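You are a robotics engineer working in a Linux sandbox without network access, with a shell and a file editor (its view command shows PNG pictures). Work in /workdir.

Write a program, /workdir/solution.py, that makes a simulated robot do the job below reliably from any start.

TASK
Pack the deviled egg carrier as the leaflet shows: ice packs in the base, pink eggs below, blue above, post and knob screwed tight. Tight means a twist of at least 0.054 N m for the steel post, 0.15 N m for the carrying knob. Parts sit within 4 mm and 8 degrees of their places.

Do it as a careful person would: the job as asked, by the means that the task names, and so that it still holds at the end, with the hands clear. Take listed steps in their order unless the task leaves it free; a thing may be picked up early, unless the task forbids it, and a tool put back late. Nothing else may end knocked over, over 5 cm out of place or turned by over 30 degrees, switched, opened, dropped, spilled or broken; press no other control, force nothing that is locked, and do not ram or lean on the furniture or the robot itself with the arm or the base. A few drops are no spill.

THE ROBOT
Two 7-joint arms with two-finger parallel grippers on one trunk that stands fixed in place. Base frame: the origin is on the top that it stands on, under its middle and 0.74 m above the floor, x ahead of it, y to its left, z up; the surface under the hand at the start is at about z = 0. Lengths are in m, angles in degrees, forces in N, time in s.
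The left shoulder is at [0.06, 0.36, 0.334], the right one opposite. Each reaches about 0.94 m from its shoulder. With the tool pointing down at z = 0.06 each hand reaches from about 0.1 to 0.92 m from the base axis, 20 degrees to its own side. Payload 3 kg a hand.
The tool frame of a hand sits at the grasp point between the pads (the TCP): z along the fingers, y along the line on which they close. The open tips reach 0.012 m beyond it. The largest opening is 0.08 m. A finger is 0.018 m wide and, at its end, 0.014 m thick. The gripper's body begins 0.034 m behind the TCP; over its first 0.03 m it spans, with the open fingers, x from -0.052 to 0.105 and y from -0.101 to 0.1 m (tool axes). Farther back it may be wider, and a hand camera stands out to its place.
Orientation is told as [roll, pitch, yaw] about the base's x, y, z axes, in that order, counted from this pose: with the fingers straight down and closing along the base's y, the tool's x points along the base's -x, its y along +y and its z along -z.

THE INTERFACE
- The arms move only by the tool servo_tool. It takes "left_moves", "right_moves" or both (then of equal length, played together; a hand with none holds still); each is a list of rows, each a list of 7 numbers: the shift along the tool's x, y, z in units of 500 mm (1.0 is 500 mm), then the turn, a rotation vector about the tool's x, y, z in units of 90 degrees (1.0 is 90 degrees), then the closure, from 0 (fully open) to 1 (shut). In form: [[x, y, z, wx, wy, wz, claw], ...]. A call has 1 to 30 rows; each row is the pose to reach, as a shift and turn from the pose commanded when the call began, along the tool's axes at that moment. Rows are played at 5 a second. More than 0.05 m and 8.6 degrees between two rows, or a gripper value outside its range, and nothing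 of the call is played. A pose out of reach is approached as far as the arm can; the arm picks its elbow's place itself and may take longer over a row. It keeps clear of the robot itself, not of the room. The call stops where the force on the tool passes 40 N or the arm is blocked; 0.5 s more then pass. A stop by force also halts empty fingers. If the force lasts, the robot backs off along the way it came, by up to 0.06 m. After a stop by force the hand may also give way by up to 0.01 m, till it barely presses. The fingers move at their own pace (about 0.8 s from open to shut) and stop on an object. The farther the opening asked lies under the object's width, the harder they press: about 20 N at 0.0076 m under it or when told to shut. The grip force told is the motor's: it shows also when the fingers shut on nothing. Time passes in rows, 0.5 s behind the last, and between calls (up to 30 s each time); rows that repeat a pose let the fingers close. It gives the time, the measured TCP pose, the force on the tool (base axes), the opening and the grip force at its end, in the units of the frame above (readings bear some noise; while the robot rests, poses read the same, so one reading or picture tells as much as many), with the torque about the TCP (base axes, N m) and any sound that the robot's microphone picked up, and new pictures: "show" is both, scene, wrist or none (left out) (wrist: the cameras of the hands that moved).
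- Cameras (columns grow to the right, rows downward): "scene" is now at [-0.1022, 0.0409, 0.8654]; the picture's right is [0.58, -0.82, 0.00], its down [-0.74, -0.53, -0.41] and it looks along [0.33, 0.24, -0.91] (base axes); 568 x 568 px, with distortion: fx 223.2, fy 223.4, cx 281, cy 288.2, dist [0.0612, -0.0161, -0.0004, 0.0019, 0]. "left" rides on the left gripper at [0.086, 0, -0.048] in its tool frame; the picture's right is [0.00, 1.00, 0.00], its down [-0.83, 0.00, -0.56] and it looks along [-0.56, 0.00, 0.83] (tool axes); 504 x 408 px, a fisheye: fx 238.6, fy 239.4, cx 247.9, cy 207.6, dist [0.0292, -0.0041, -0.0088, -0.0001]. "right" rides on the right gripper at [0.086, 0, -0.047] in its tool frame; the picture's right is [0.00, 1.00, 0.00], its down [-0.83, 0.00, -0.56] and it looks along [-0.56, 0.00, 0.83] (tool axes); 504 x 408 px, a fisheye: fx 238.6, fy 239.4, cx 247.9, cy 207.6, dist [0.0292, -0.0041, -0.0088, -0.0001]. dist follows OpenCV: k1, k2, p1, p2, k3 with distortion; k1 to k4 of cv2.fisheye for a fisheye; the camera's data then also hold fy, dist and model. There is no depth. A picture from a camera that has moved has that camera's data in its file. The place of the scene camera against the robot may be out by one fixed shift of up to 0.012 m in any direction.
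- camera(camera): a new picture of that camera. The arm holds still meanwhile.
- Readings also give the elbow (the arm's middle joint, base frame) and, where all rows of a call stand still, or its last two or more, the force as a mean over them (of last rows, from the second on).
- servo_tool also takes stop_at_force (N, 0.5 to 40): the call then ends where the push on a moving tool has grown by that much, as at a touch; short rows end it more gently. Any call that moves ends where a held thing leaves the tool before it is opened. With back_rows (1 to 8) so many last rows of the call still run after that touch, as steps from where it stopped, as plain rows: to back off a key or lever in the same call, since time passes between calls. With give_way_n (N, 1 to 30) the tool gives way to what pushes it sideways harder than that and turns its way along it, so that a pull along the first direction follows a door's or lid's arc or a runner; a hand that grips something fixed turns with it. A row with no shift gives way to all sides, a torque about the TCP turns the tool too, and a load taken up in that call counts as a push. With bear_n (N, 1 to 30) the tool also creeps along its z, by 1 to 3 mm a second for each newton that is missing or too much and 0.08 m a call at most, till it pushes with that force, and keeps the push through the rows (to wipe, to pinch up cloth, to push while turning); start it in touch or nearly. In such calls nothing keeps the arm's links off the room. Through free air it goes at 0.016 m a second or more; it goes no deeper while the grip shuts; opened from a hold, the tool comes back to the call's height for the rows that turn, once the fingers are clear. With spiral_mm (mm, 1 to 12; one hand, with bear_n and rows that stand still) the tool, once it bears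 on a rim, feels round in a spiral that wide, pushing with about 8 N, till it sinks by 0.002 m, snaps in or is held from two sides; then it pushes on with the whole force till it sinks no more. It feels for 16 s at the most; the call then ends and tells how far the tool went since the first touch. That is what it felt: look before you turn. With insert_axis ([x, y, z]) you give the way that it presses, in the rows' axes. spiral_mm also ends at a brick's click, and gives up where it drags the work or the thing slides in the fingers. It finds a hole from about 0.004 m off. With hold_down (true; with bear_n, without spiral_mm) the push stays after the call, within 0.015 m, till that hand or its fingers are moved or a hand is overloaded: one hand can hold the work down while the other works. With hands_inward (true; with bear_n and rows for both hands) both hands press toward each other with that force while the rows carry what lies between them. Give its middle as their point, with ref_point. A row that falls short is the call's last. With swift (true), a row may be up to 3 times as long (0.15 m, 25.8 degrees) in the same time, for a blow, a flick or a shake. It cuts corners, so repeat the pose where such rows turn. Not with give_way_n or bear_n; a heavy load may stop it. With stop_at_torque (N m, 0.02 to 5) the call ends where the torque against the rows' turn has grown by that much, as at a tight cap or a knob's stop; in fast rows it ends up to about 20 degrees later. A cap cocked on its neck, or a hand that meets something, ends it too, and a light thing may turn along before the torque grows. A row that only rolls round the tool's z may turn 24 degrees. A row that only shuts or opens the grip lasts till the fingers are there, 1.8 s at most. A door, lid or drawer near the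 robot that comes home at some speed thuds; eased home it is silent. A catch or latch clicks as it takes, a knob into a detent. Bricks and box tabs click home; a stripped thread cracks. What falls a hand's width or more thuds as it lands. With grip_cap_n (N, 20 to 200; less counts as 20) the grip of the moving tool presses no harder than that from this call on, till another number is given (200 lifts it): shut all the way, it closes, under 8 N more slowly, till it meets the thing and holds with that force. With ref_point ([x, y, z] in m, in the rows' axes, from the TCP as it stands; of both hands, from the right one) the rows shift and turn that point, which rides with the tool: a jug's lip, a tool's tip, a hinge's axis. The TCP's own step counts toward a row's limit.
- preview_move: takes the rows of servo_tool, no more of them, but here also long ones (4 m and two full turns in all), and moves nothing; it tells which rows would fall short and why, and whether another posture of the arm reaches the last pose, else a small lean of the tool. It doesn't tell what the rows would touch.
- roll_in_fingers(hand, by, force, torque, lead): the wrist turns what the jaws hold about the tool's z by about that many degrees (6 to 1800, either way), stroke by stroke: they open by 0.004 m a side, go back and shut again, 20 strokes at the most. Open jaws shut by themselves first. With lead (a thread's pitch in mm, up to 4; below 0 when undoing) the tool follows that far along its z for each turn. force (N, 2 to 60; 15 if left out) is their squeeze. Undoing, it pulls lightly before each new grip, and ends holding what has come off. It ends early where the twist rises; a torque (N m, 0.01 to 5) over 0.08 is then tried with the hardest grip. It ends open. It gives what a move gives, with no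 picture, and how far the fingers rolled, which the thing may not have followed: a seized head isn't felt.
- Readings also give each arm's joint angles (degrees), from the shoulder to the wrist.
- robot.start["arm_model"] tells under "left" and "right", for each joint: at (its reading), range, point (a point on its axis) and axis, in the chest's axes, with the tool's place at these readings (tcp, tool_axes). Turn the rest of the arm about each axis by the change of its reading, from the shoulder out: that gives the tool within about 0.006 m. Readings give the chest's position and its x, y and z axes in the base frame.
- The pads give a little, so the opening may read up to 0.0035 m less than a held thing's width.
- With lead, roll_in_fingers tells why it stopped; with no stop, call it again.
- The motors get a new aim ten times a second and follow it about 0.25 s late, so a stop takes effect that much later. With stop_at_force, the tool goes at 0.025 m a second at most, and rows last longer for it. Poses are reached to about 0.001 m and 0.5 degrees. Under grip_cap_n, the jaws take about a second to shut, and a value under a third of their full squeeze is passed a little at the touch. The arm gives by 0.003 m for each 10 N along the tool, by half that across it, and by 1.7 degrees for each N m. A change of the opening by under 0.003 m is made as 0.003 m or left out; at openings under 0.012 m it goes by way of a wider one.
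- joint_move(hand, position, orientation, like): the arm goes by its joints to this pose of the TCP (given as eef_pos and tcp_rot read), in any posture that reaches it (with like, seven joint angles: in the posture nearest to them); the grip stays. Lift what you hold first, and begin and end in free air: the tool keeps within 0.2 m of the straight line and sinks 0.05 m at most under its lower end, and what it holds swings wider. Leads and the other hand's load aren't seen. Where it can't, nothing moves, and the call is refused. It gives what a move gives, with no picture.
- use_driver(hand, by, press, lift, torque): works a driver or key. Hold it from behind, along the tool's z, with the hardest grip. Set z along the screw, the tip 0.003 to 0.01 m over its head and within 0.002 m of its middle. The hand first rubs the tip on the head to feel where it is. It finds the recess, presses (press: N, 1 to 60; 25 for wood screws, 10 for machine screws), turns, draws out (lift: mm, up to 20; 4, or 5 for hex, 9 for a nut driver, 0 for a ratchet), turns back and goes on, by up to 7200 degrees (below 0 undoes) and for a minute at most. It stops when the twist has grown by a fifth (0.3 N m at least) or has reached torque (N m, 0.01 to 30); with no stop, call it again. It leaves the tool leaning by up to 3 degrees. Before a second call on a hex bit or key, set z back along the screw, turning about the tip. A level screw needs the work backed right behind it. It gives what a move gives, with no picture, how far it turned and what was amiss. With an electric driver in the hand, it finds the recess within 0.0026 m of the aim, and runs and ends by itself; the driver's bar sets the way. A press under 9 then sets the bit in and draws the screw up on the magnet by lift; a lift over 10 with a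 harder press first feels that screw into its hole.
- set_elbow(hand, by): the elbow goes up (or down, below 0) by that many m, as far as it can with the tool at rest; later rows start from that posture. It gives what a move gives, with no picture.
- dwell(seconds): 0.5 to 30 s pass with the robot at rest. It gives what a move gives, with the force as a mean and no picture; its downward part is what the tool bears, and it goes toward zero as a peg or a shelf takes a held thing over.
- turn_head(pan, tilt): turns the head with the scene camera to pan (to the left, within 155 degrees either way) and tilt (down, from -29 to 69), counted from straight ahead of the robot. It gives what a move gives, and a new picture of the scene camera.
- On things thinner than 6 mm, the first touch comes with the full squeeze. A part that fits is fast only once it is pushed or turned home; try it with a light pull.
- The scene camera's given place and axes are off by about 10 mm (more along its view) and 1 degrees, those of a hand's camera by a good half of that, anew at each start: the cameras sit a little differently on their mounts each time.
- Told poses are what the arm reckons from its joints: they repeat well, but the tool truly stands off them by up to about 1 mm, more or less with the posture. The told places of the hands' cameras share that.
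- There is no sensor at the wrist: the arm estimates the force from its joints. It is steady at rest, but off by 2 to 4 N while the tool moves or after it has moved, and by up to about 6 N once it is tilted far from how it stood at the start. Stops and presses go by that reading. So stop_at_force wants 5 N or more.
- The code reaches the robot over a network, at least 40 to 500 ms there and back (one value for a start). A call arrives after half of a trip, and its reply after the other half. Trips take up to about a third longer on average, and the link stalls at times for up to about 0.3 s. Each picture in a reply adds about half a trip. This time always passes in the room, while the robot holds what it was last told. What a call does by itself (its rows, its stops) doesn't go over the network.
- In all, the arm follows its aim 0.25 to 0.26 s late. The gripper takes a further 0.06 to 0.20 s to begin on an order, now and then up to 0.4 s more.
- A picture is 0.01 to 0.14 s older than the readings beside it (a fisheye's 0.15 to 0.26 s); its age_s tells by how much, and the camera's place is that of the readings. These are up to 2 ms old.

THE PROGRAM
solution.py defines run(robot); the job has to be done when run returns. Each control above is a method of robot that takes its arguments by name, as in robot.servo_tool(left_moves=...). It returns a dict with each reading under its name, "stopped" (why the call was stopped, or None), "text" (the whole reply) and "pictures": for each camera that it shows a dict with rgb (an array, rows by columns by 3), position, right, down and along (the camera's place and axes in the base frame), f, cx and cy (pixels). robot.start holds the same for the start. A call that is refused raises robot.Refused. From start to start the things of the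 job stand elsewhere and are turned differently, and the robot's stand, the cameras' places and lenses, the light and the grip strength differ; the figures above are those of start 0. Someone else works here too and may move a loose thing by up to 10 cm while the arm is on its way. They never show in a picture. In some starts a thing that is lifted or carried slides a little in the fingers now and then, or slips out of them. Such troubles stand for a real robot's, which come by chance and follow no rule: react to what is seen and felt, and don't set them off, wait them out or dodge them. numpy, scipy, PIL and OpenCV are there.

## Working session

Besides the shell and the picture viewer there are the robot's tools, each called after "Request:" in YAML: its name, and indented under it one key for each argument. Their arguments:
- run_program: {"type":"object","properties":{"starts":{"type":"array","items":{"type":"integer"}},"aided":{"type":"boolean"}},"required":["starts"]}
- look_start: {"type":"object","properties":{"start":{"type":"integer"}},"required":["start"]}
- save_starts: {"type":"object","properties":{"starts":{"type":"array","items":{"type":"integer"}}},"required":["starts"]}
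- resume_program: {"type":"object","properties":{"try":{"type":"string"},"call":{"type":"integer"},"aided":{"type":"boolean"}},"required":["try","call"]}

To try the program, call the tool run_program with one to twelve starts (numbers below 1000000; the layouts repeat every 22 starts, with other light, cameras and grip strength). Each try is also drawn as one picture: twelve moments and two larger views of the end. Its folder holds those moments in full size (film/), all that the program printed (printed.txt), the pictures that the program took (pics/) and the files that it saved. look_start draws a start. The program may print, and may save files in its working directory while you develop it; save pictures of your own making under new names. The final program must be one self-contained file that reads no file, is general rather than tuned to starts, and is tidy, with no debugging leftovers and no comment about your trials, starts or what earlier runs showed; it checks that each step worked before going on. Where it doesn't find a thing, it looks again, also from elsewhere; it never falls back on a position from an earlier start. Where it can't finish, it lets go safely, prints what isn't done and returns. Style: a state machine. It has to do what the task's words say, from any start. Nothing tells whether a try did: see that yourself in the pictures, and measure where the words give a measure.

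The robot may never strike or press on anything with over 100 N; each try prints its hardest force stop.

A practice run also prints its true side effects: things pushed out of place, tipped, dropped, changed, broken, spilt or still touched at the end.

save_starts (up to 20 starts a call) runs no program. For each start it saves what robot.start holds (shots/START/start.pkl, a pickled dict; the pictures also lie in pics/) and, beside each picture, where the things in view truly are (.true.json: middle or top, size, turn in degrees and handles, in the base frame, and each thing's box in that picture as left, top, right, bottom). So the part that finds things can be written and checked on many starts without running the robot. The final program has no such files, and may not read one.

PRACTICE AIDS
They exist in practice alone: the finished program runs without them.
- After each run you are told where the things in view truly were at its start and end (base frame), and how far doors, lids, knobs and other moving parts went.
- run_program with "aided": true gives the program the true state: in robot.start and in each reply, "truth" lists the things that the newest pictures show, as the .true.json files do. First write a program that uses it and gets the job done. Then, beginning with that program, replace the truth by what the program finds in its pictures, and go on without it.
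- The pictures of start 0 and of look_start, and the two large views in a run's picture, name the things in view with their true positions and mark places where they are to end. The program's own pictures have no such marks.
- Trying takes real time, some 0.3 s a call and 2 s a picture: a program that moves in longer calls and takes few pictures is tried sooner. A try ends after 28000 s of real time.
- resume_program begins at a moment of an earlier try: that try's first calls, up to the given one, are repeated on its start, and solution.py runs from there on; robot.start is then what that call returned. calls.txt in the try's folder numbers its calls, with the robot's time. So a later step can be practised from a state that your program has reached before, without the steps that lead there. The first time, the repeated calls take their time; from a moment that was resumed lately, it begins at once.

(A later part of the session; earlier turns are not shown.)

Request:
run_program:
  starts: [1080,1101,1126,1151,1176,1202,1227,1252]

```text
start 1080: the program ran to its end; ended at 1246 s after 523 calls; force stops 0; side effects: none; picture: runs/061_start1080/film.png
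truly, at the start (base frame, m): carrier base middle [0.301, 0.44, 0.017], turned -91.0 degrees; ice pack middle [0.419, 0.423, 0.01], turned -95.0 degrees; ice pack middle [0.472, 0.421, 0.01], turned -91.0 degrees; egg tray middle [0.262, 0.26, 0.021], turned -77.0 degrees; pink deviled egg middle [0.162, 0.439, 0.016], turned 90.0 degrees; pink deviled egg middle [0.173, 0.528, 0.016], turned 75.0 degrees; pink deviled egg middle [0.521, 0.769, 0.016], turned 178.0 degrees; pink deviled egg middle [0.468, 0.667, 0.026], turned -164.0 degrees; egg tray middle [0.421, 0.267, 0.021], turned -90.0 degrees; blue deviled egg middle [0.087, 0.586, 0.016], turned -25.0 degrees; blue deviled egg middle [0.244, 0.655, 0.026], turned -43.0 degrees; blue deviled egg middle [0.294, 0.787, 0.016], turned -104.0 degrees; blue deviled egg middle [0.392, 0.572, 0.026], turned 45.0 degrees; clear cover middle [0.467, 0.051, 0.054], turned 119.0 degrees; steel post middle [0.245, 0.06, 0.066], turned -76.0 degrees; carrying knob middle [0.118, 0.176, 0.017], turned 164.0 degrees
truly, at the end (base frame, m): carrier base middle [0.408, 0.448, 0.017], turned -93.0 degrees; egg tray middle [0.408, 0.449, 0.091], turned -93.0 degrees; pink deviled egg middle [0.442, 0.408, 0.046], turned 87.0 degrees; pink deviled egg middle [0.37, 0.411, 0.046], turned 88.0 degrees; egg tray middle [0.408, 0.449, 0.049], turned -92.0 degrees; blue deviled egg middle [0.441, 0.408, 0.088], turned -92.0 degrees; blue deviled egg middle [0.445, 0.486, 0.088], turned -94.0 degrees; blue deviled egg middle [0.373, 0.49, 0.088], turned -93.0 degrees; blue deviled egg middle [0.369, 0.411, 0.088], turned -91.0 degrees; clear cover middle [0.408, 0.448, 0.077], turned 87.0 degrees; carrying knob middle [0.408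, 0.448, 0.147], turned 146.0 degrees
  149 s  ice pack is in place
  170 s  trouble in take: the fingers did not close on the ice pack
  263 s  ice pack is slid along
  296 s  ice pack is in place
  323 s  base is set down elsewhere
  404 s  lower tray is in place
  438 s  pink egg is in place
  470 s  pink egg is in place
  502 s  pink egg is in place
  537 s  pink egg is set down elsewhere
  569 s  pink egg is in place
  598 s  post is in place
  723 s  post is tight
  771 s  upper tray is in place
  805 s  blue egg is in place
  835 s  blue egg is in place
  871 s  blue egg is in place
  907 s  blue egg is in place
  963 s  cover is in place
  994 s  knob is set down elsewhere
 1026 s  knob is in place
 1225 s  knob is tight
 1245 s  the carrier is packed

start 1101: the program ran to its end; ended at 1055 s after 477 calls; force stops 0; side effects: none; picture: runs/061_start1101/film.png
truly, at the start (base frame, m): carrier base middle [0.226, 0.15, 0.017], turned -86.0 degrees; ice pack middle [0.349, 0.133, 0.01], turned -97.0 degrees; ice pack middle [0.428, 0.093, 0.01], turned -92.0 degrees; egg tray middle [0.221, -0.044, 0.021], turned -103.0 degrees; pink deviled egg middle [0.077, 0.196, 0.016], turned 150.0 degrees; pink deviled egg middle [0.269, 0.293, 0.026], turned -99.0 degrees; pink deviled egg middle [0.25, 0.38, 0.026], turned 112.0 degrees; pink deviled egg middle [0.519, 0.423, 0.016], turned 124.0 degrees; egg tray middle [0.393, -0.068, 0.021], turned -91.0 degrees; blue deviled egg middle [0.25, 0.463, 0.016], turned 44.0 degrees; blue deviled egg middle [0.19, 0.296, 0.026], turned -111.0 degrees; blue deviled egg middle [0.342, 0.382, 0.026], turned 75.0 degrees; blue deviled egg middle [0.375, 0.293, 0.026], turned 161.0 degrees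; clear cover middle [0.485, -0.242, 0.054], turned -94.0 degrees; steel post middle [0.209, -0.282, 0.066], turned -86.0 degrees; carrying knob middle [0.147, -0.173, 0.017], turned -141.0 degrees
truly, at the end (base frame, m): carrier base middle [0.341, 0.129, 0.017], turned -93.0 degrees; egg tray middle [0.341, 0.129, 0.049], turned -92.0 degrees; pink deviled egg middle [0.304, 0.091, 0.046], turned -92.0 degrees; pink deviled egg middle [0.375, 0.089, 0.046], turned 87.0 degrees; egg tray middle [0.341, 0.129, 0.091], turned -93.0 degrees; blue deviled egg middle [0.304, 0.092, 0.088], turned -93.0 degrees; blue deviled egg middle [0.375, 0.088, 0.088], turned -92.0 degrees; blue deviled egg middle [0.307, 0.169, 0.088], turned 88.0 degrees; blue deviled egg middle [0.379, 0.167, 0.088], turned 87.0 degrees; clear cover middle [0.341, 0.129, 0.077], turned -93.0 degrees; steel post middle [0.341, 0.129, 0.082], turned -62.0 degrees; carrying knob middle [0.341, 0.129, 0.147], turned 145.0 degrees
  139 s  ice pack is in place
  163 s  ice pack is set down elsewhere
  189 s  ice pack is in place
  211 s  base is set down elsewhere
  279 s  lower tray is in place
  310 s  pink egg is in place
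  346 s  pink egg is in place
  382 s  pink egg is in place
  421 s  pink egg is in place
  450 s  post is in place
  566 s  post is tight
  603 s  upper tray is in place
  632 s  blue egg is in place
  658 s  blue egg is in place
  696 s  blue egg is in place
  732 s  blue egg is in place
  772 s  cover is in place
  800 s  knob is set down elsewhere
  834 s  knob is in place
 1037 s  knob is tight
 1054 s  the carrier is packed

start 1126: the program ran to its end; ended at 1248 s after 545 calls; force stops 0; side effects: none; picture: runs/061_start1126/film.png
truly, at the start (base frame, m): carrier base middle [0.299, 0.429, 0.017], turned -89.0 degrees; ice pack middle [0.416, 0.439, 0.01], turned -94.0 degrees; ice pack middle [0.485, 0.416, 0.01], turned -93.0 degrees; egg tray middle [0.28, 0.229, 0.021], turned -84.0 degrees; pink deviled egg middle [0.158, 0.643, 0.019], turned -118.0 degrees; pink deviled egg middle [0.082, 0.666, 0.016], turned 28.0 degrees; pink deviled egg middle [0.339, 0.574, 0.026], turned -88.0 degrees; pink deviled egg middle [0.376, 0.782, 0.016], turned -124.0 degrees; egg tray middle [0.435, 0.265, 0.021], turned -90.0 degrees; blue deviled egg middle [0.176, 0.549, 0.026], turned -33.0 degrees; blue deviled egg middle [0.265, 0.781, 0.016], turned 58.0 degrees; blue deviled egg middle [0.39, 0.663, 0.026], turned -40.0 degrees; blue deviled egg middle [0.405, 0.572, 0.026], turned -95.0 degrees; clear cover middle [0.514, 0.027, 0.054], turned -159.0 degrees; steel post middle [0.177, 0.043, 0.066], turned -119.0 degrees; carrying knob middle [0.167, 0.208, 0.017], turned -66.0 degrees
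truly, at the end (base frame, m): carrier base middle [0.41, 0.439, 0.017], turned -92.0 degrees; egg tray middle [0.41, 0.438, 0.091], turned -92.0 degrees; pink deviled egg middle [0.446, 0.398, 0.046], turned 88.0 degrees; pink deviled egg middle [0.373, 0.401, 0.046], turned -92.0 degrees; egg tray middle [0.41, 0.438, 0.049], turned -92.0 degrees; blue deviled egg middle [0.445, 0.398, 0.088], turned -90.0 degrees; blue deviled egg middle [0.375, 0.478, 0.088], turned 87.0 degrees; blue deviled egg middle [0.448, 0.476, 0.088], turned -93.0 degrees; blue deviled egg middle [0.372, 0.401, 0.088], turned -93.0 degrees; clear cover middle [0.41, 0.438, 0.077], turned -93.0 degrees; carrying knob middle [0.41, 0.439, 0.147], turned 179.0 degrees
  152 s  ice pack is in place
  167 s  trouble in take: the fingers did not close on the ice pack
  267 s  ice pack is in place
  292 s  base is set down elsewhere
  365 s  lower tray is in place
  404 s  pink egg is in place
  436 s  pink egg is in place
  471 s  pink egg is in place
  503 s  pink egg is in place
  534 s  post is in place
  657 s  post is tight
  700 s  upper tray is in place
  751 s  blue egg is in place
  779 s  blue egg is in place
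  808 s  blue egg is in place
  842 s  blue egg is in place
  893 s  cover is in place
  926 s  knob is set down elsewhere
  949 s  trouble in put: the left arm was stopped on its way: stopped (left hand): the held thing left the tool; the commanded pose is now the measured one
  949 s  trouble in recover: the knob has slipped out of the fingers
 1035 s  knob is in place
 1228 s  knob is tight
 1248 s  the carrier is packed

start 1151: the program ran to its end; ended at 872 s after 454 calls; force stops 0; side effects: none; picture: runs/061_start1151/film.png
truly, at the start (base frame, m): carrier base middle [0.297, 0.145, 0.017], turned -90.0 degrees; ice pack middle [0.136, 0.121, 0.01], turned 32.0 degrees; ice pack middle [0.475, 0.148, 0.01], turned -88.0 degrees; egg tray middle [0.27, -0.036, 0.021], turned -86.0 degrees; pink deviled egg middle [0.411, 0.097, 0.016], turned 150.0 degrees; pink deviled egg middle [0.418, 0.242, 0.019], turned 6.0 degrees; pink deviled egg middle [0.311, 0.497, 0.016], turned -133.0 degrees; pink deviled egg middle [0.423, 0.519, 0.016], turned -119.0 degrees; egg tray middle [0.434, -0.041, 0.021], turned -83.0 degrees; blue deviled egg middle [0.153, 0.248, 0.016], turned 28.0 degrees; blue deviled egg middle [0.293, 0.307, 0.026], turned -98.0 degrees; blue deviled egg middle [0.414, 0.383, 0.026], turned 115.0 degrees; blue deviled egg middle [0.235, 0.401, 0.026], turned -61.0 degrees; clear cover middle [0.403, -0.255, 0.054], turned -176.0 degrees; steel post middle [0.263, -0.17, 0.066], turned -89.0 degrees; carrying knob middle [0.154, -0.162, 0.017], turned 121.0 degrees
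truly, at the end (base frame, m): carrier base middle [0.296, 0.138, 0.017], turned -91.0 degrees; egg tray middle [0.296, 0.138, 0.049], turned -90.0 degrees; pink deviled egg middle [0.259, 0.177, 0.047], turned 88.0 degrees; pink deviled egg middle [0.418, 0.242, 0.019], turned 6.0 degrees; pink deviled egg middle [0.259, 0.099, 0.047], turned -89.0 degrees; pink deviled egg middle [0.332, 0.176, 0.047], turned 91.0 degrees; egg tray middle [0.434, -0.041, 0.021], turned -83.0 degrees; blue deviled egg middle [0.146, -0.015, 0.016], turned 136.0 degrees; blue deviled egg middle [0.293, 0.307, 0.026], turned -98.0 degrees; blue deviled egg middle [0.414, 0.383, 0.026], turned 115.0 degrees; blue deviled egg middle [0.235, 0.401, 0.026], turned -61.0 degrees; clear cover middle [0.403, -0.255, 0.054], turned -176.0 degrees; steel post middle [0.263, -0.17, 0.066], turned -89.0 degrees; carrying knob middle [0.154, -0.162, 0.017], turned 121.0 degrees
  144 s  ice pack is in place
  170 s  ice pack is set down elsewhere
  198 s  ice pack is in place
  209 s  trouble in take: the fingers did not get down to the grip
  249 s  blue egg is set down elsewhere
  326 s  lower tray is in place
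  352 s  pink egg is in place
  386 s  pink egg is in place
  412 s  pink egg is in place
  412 s  trouble in choose: no way is found to bring the pink egg to its place
  486 s  trouble in choose: no way is found to bring the pink egg to its place
  563 s  trouble in choose: no way is found to bring the pink egg to its place
  638 s  trouble in choose: no way is found to bring the pink egg to its place
  715 s  trouble in choose: no way is found to bring the pink egg to its place
  791 s  trouble in choose: no way is found to bring the pink egg to its place
  866 s  trouble in choose: no way is found to bring the pink egg to its place
  866 s  not done: pink egg, post, upper tray, blue egg, blue egg, blue egg, blue egg, cover, knob

start 1176: the program ran to its end; ended at 1324 s after 526 calls; force stops 0; side effects: none; picture: runs/061_start1176/film.png
truly, at the start (base frame, m): carrier base middle [0.3, 0.445, 0.017], turned -92.0 degrees; ice pack middle [0.423, 0.454, 0.01], turned -90.0 degrees; ice pack middle [0.474, 0.445, 0.01], turned -88.0 degrees; egg tray middle [0.259, 0.274, 0.021], turned -94.0 degrees; pink deviled egg middle [0.155, 0.454, 0.016], turned -3.0 degrees; pink deviled egg middle [0.23, 0.703, 0.026], turned 155.0 degrees; pink deviled egg middle [0.415, 0.588, 0.026], turned 17.0 degrees; pink deviled egg middle [0.451, 0.667, 0.026], turned -94.0 degrees; egg tray middle [0.427, 0.269, 0.021], turned -83.0 degrees; blue deviled egg middle [0.406, 0.786, 0.016], turned -41.0 degrees; blue deviled egg middle [0.18, 0.606, 0.016], turned 6.0 degrees; blue deviled egg middle [0.324, 0.66, 0.026], turned 144.0 degrees; blue deviled egg middle [0.607, 0.708, 0.016], turned -160.0 degrees; clear cover middle [0.443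, 0.037, 0.054], turned -22.0 degrees; steel post middle [0.297, 0.041, 0.066], turned -85.0 degrees; carrying knob middle [0.046, 0.203, 0.017], turned 115.0 degrees
truly, at the end (base frame, m): carrier base middle [0.409, 0.45, 0.017], turned -92.0 degrees; egg tray middle [0.41, 0.449, 0.091], turned -92.0 degrees; pink deviled egg middle [0.444, 0.41, 0.046], turned -91.0 degrees; pink deviled egg middle [0.373, 0.412, 0.046], turned 88.0 degrees; egg tray middle [0.409, 0.45, 0.049], turned -91.0 degrees; blue deviled egg middle [0.447, 0.487, 0.088], turned -90.0 degrees; blue deviled egg middle [0.444, 0.409, 0.088], turned -91.0 degrees; blue deviled egg middle [0.375, 0.49, 0.088], turned 89.0 degrees; blue deviled egg middle [0.373, 0.411, 0.088], turned -92.0 degrees; clear cover middle [0.41, 0.45, 0.077], turned 88.0 degrees; carrying knob middle [0.409, 0.45, 0.147], turned -136.0 degrees
  165 s  ice pack is in place
  200 s  ice pack is set down elsewhere
  233 s  ice pack is in place
  264 s  base is set down elsewhere
  349 s  lower tray is in place
  385 s  pink egg is in place
  418 s  pink egg is in place
  452 s  pink egg is in place
  489 s  pink egg is in place
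  522 s  post is in place
  651 s  post is tight
  657 s  trouble in take: the tray is not where it was
  760 s  tray is set down elsewhere
  811 s  upper tray is in place
  846 s  blue egg is in place
  884 s  blue egg is in place
  928 s  blue egg is in place
  966 s  blue egg is in place
 1021 s  cover is in place
 1063 s  knob is set down elsewhere
 1106 s  knob is in place
 1303 s  knob is tight
 1324 s  the carrier is packed

start 1202: the program ran to its end; ended at 1117 s after 502 calls; force stops 0; side effects: none; picture: runs/061_start1202/film.png
truly, at the start (base frame, m): carrier base middle [0.307, 0.429, 0.017], turned -92.0 degrees; ice pack middle [0.412, 0.435, 0.01], turned -94.0 degrees; ice pack middle [0.476, 0.458, 0.01], turned -102.0 degrees; egg tray middle [0.276, 0.249, 0.021], turned -93.0 degrees; pink deviled egg middle [0.2, 0.756, 0.016], turned -4.0 degrees; pink deviled egg middle [0.173, 0.439, 0.016], turned 153.0 degrees; pink deviled egg middle [0.337, 0.808, 0.016], turned 29.0 degrees; pink deviled egg middle [0.453, 0.754, 0.016], turned 111.0 degrees; egg tray middle [0.438, 0.257, 0.021], turned -92.0 degrees; blue deviled egg middle [0.299, 0.588, 0.026], turned 56.0 degrees; blue deviled egg middle [0.087, 0.506, 0.016], turned 34.0 degrees; blue deviled egg middle [0.166, 0.611, 0.016], turned -108.0 degrees; blue deviled egg middle [0.42, 0.562, 0.026], turned -176.0 degrees; clear cover middle [0.424, 0.035, 0.054], turned 123.0 degrees; steel post middle [0.248, 0.125, 0.066], turned -72.0 degrees; carrying knob middle [0.072, 0.173, 0.017], turned -46.0 degrees
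truly, at the end (base frame, m): carrier base middle [0.42, 0.439, 0.017], turned -94.0 degrees; egg tray middle [0.42, 0.439, 0.049], turned -93.0 degrees; pink deviled egg middle [0.454, 0.398, 0.046], turned 86.0 degrees; pink deviled egg middle [0.382, 0.403, 0.046], turned -94.0 degrees; egg tray middle [0.42, 0.439, 0.091], turned -94.0 degrees; blue deviled egg middle [0.459, 0.475, 0.088], turned 85.0 degrees; blue deviled egg middle [0.38, 0.402, 0.088], turned -93.0 degrees; blue deviled egg middle [0.386, 0.481, 0.088], turned -94.0 degrees; blue deviled egg middle [0.452, 0.397, 0.088], turned 87.0 degrees; clear cover middle [0.419, 0.438, 0.077], turned -94.0 degrees; carrying knob middle [0.419, 0.439, 0.147], turned 27.0 degrees
  111 s  trouble in take: the ice pack has slipped out of the fingers
  206 s  ice pack is in place
  238 s  ice pack is set down elsewhere
  269 s  ice pack is in place
  292 s  base is set down elsewhere
  365 s  lower tray is in place
  401 s  pink egg is in place
  428 s  pink egg is in place
  457 s  pink egg is in place
  482 s  pink egg is in place
  509 s  post is in place
  632 s  post is tight
  671 s  upper tray is in place
  701 s  blue egg is in place
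  728 s  blue egg is in place
  756 s  blue egg is in place
  786 s  blue egg is in place
  831 s  cover is in place
  864 s  knob is set down elsewhere
  900 s  knob is in place
 1098 s  knob is tight
 1117 s  the carrier is packed

start 1227: the program ran to its end; ended at 382 s after 131 calls; force stops 0; side effects: none; picture: runs/061_start1227/film.png
truly, at the start (base frame, m): carrier base middle [0.25, 0.096, 0.017], turned -89.0 degrees; ice pack middle [0.356, 0.095, 0.01], turned -96.0 degrees; ice pack middle [0.427, 0.086, 0.01], turned -90.0 degrees; egg tray middle [0.217, -0.075, 0.021], turned -88.0 degrees; pink deviled egg middle [0.297, 0.223, 0.026], turned 26.0 degrees; pink deviled egg middle [0.396, 0.214, 0.026], turned -42.0 degrees; pink deviled egg middle [0.059, 0.216, 0.016], turned -176.0 degrees; pink deviled egg middle [0.348, 0.428, 0.016], turned -1.0 degrees; egg tray middle [0.38, -0.072, 0.021], turned -93.0 degrees; blue deviled egg middle [0.121, 0.051, 0.016], turned -3.0 degrees; blue deviled egg middle [0.399, 0.361, 0.018], turned 7.0 degrees; blue deviled egg middle [0.118, 0.13, 0.016], turned -68.0 degrees; blue deviled egg middle [0.488, 0.335, 0.016], turned -93.0 degrees; clear cover middle [0.391, -0.3, 0.054], turned -145.0 degrees; steel post middle [0.236, -0.246, 0.066], turned -59.0 degrees; carrying knob middle [0.102, -0.136, 0.017], turned -135.0 degrees
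truly, at the end (base frame, m): carrier base middle [0.25, 0.096, 0.017], turned -89.0 degrees; ice pack middle [0.356, 0.095, 0.01], turned -96.0 degrees; ice pack middle [0.427, 0.086, 0.01], turned -90.0 degrees; egg tray middle [0.217, -0.075, 0.021], turned -88.0 degrees; pink deviled egg middle [0.297, 0.223, 0.026], turned 26.0 degrees; pink deviled egg middle [0.396, 0.214, 0.026], turned -42.0 degrees; pink deviled egg middle [0.059, 0.216, 0.016], turned -176.0 degrees; pink deviled egg middle [0.348, 0.428, 0.016], turned -1.0 degrees; egg tray middle [0.38, -0.072, 0.021], turned -93.0 degrees; blue deviled egg middle [0.121, 0.051, 0.016], turned -3.0 degrees; blue deviled egg middle [0.399, 0.361, 0.018], turned 7.0 degrees; blue deviled egg middle [0.118, 0.13, 0.016], turned -68.0 degrees; blue deviled egg middle [0.488, 0.335, 0.016], turned -93.0 degrees; clear cover middle [0.391, -0.3, 0.054], turned -145.0 degrees; steel post middle [0.236, -0.246, 0.066], turned -59.0 degrees; carrying knob middle [0.102, -0.136, 0.017], turned -135.0 degrees
   36 s  trouble in survey: the left arm finds no free way
  115 s  trouble in survey: the left arm finds no free way
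  158 s  trouble in survey: the left arm finds no free way
  204 s  trouble in survey: the left arm finds no free way
  290 s  trouble in survey: the left arm finds no free way
  335 s  trouble in survey: the left arm finds no free way
  382 s  trouble in survey: the left arm finds no free way
  382 s  not done: ice pack, ice pack, lower tray, pink egg, pink egg, pink egg, pink egg, post, upper tray, blue egg, blue egg, blue egg, blue egg, cover, knob
  382 s  trouble in give_up: the left arm finds no free way

start 1252: the program ran to its end; ended at 1108 s after 537 calls; force stops 0; side effects: none; picture: runs/061_start1252/film.png
truly, at the start (base frame, m): carrier base middle [0.271, 0.558, 0.017], turned -91.0 degrees; ice pack middle [0.414, 0.528, 0.01], turned -103.0 degrees; ice pack middle [0.474, 0.545, 0.01], turned -88.0 degrees; egg tray middle [0.238, 0.329, 0.021], turned -73.0 degrees; pink deviled egg middle [0.204, 0.778, 0.02], turned 4.0 degrees; pink deviled egg middle [0.112, 0.483, 0.016], turned -1.0 degrees; pink deviled egg middle [0.427, 0.691, 0.026], turned -98.0 degrees; pink deviled egg middle [0.451, 0.767, 0.026], turned -94.0 degrees; egg tray middle [0.412, 0.338, 0.021], turned -93.0 degrees; blue deviled egg middle [0.366, 0.787, 0.026], turned -52.0 degrees; blue deviled egg middle [0.537, 0.849, 0.016], turned -131.0 degrees; blue deviled egg middle [0.143, 0.697, 0.016], turned 78.0 degrees; clear cover middle [0.429, 0.138, 0.054], turned 95.0 degrees; steel post middle [0.274, 0.192, 0.066], turned -71.0 degrees; carrying knob middle [0.235, 0.116, 0.017], turned 43.0 degrees; blue dye cup middle [0.472, -0.043, 0.038], turned -90.0 degrees
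truly, at the end (base frame, m): carrier base middle [0.356, 0.558, 0.017], turned -96.0 degrees; egg tray middle [0.356, 0.557, 0.091], turned -96.0 degrees; pink deviled egg middle [0.388, 0.516, 0.046], turned -96.0 degrees; pink deviled egg middle [0.395, 0.593, 0.046], turned -94.0 degrees; pink deviled egg middle [0.317, 0.523, 0.046], turned -96.0 degrees; egg tray middle [0.356, 0.558, 0.049], turned -96.0 degrees; blue deviled egg middle [0.317, 0.523, 0.088], turned -95.0 degrees; blue deviled egg middle [0.388, 0.515, 0.088], turned -95.0 degrees; blue deviled egg middle [0.324, 0.599, 0.088], turned -96.0 degrees; blue deviled egg middle [0.396, 0.592, 0.088], turned 85.0 degrees; clear cover middle [0.357, 0.558, 0.077], turned 85.0 degrees; carrying knob middle [0.356, 0.558, 0.147], turned 81.0 degrees
  118 s  ice pack is in place
  142 s  ice pack is set down elsewhere
  169 s  ice pack is in place
  189 s  base is set down elsewhere
  258 s  lower tray is in place
  285 s  pink egg is in place
  319 s  pink egg is in place
  346 s  pink egg is in place
  371 s  blue egg is set down elsewhere
  378 s  trouble in take: the pink egg is not where it was
  460 s  pink egg is in place
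  483 s  post is in place
  602 s  post is tight
  636 s  tray is set down elsewhere
  679 s  upper tray is in place
  708 s  blue egg is in place
  733 s  blue egg is in place
  760 s  blue egg is in place
  786 s  blue egg is in place
  841 s  cover is in place
  869 s  knob is set down elsewhere
  900 s  knob is in place
 1093 s  knob is tight
 1108 s  the carrier is packed
```

```bash
cd /workdir; ls src dev; wc -l src/*.py; cat runs/061_start1227/printed.txt | head -30; head -60 runs/061_start1227/calls.txt | cut -c1-220
```

```text
dev:
ba0.py
bench.py
calls.py
cam.py
data.py
e1.py
ed.py
eggs.py
events.py
final_v1.py
final_v2.py
fits.py
fix0.pkl
kin.py
kin_part.py
lay.py
mkworld.py
mock.py
mock2.py
mod.py
p1.py
p10.py
p11.py
p12.py
p13.py
p14.py
p15.py
p2.py
p3.py
p4.py
p5.py
p6.py
p7.py
p8.py
p9.py
packs.py
pics.py
plib.py
q1.py
q10.py
q11.py
q12.py
q13.py
q14.py
q15.py
q16.py
q17.py
q2.py
q3.py
q4.py
q5.py
q6.py
q7.py
q8.py
q9.py
qlib.py
rec.py
replay.py
resume.py
rolls.py
routes.pkl
s1.py
src_before_falls
src_before_rod
stats.py
swings.pkl
t_agree.py
t_block.py
t_bore.py
t_cal.py
t_cand.py
t_close.py
t_detour.py
t_detour2.py
t_detour3.py
t_eggs.py
t_err.py
t_fall.py
t_find.py
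t_high.py
t_inbase.py
t_job.py
t_lean.py
t_lean2.py
t_look.py
t_moved.py
t_plan.py
t_rank.py
t_right.py
t_right2.py
t_right3.py
t_right4.py
t_right5.py
t_rod.py
t_rod2.py
t_rod3.py
t_rod4.py
t_route.py
t_shape.py
t_stock.py
t_stuck.py
t_tilt.py
t_top.py
t_wall.py
t_wood.py
t_world.py
tints.pkl
truecal.py
worst.py
yaws.py

src:
a_arm.py
b_room.py
c_view.py
d_parts.py
e_find.py
f_rig.py
g_table.py
h_plan.py
i_steps.py
j_work.py
k_job.py
   210 src/a_arm.py
   174 src/b_room.py
   136 src/c_view.py
   116 src/d_parts.py
   327 src/e_find.py
   136 src/f_rig.py
   185 src/g_table.py
   420 src/h_plan.py
   162 src/i_steps.py
   319 src/j_work.py
   408 src/k_job.py
  2593 total
   36 s  trouble in survey: the left arm finds no free way
  115 s  trouble in survey: the left arm finds no free way
  158 s  trouble in survey: the left arm finds no free way
  204 s  trouble in survey: the left arm finds no free way
  290 s  trouble in survey: the left arm finds no free way
  335 s  trouble in survey: the left arm finds no free way
  382 s  trouble in survey: the left arm finds no free way
  382 s  not done: ice pack, ice pack, lower tray, pink egg, pink egg, pink egg, pink egg, post, upper tray, blue egg, blue egg, blue egg, blue egg, cover, knob
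  382 s  trouble in give_up: the left arm finds no free way
1 1.8 s joint_move
2 4.5 s joint_move
3 35.7 s joint_move
4 36.0 s camera
5 67.6 s joint_move
6 69.2 s joint_move
7 69.3 s camera
8 72.2 s joint_move
9 73.5 s joint_move
10 74.5 s joint_move
11 74.6 s camera
12 94.0 s joint_move
13 96.0 s joint_move
14 97.0 s joint_move
15 97.1 s camera
16 98.9 s joint_move
17 100.6 s joint_move
18 100.7 s camera
19 109.2 s joint_move
20 112.0 s joint_move
21 112.1 s camera
22 113.8 s joint_move
23 115.0 s joint_move
24 115.1 s camera
25 119.7 s joint_move
26 121.9 s joint_move
27 122.0 s camera
28 128.3 s joint_move
29 130.8 s joint_move
30 130.9 s camera
31 134.9 s joint_move
32 136.2 s joint_move
33 137.5 s joint_move
34 137.6 s camera
35 140.1 s joint_move
36 143.4 s joint_move
37 146.9 s joint_move
38 147.8 s joint_move
39 148.0 s camera
40 149.1 s joint_move
41 152.1 s joint_move
42 153.6 s joint_move
43 153.7 s camera
44 155.7 s joint_move
45 157.7 s joint_move
46 157.8 s camera
47 162.0 s joint_move
48 164.6 s joint_move
49 164.7 s camera
50 172.6 s joint_move
51 175.4 s joint_move
52 176.8 s joint_move
53 176.9 s camera
54 180.9 s joint_move
55 183.5 s joint_move
56 185.0 s joint_move
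57 185.1 s camera
58 189.0 s joint_move
59 192.4 s joint_move
60 192.6 s camera
```

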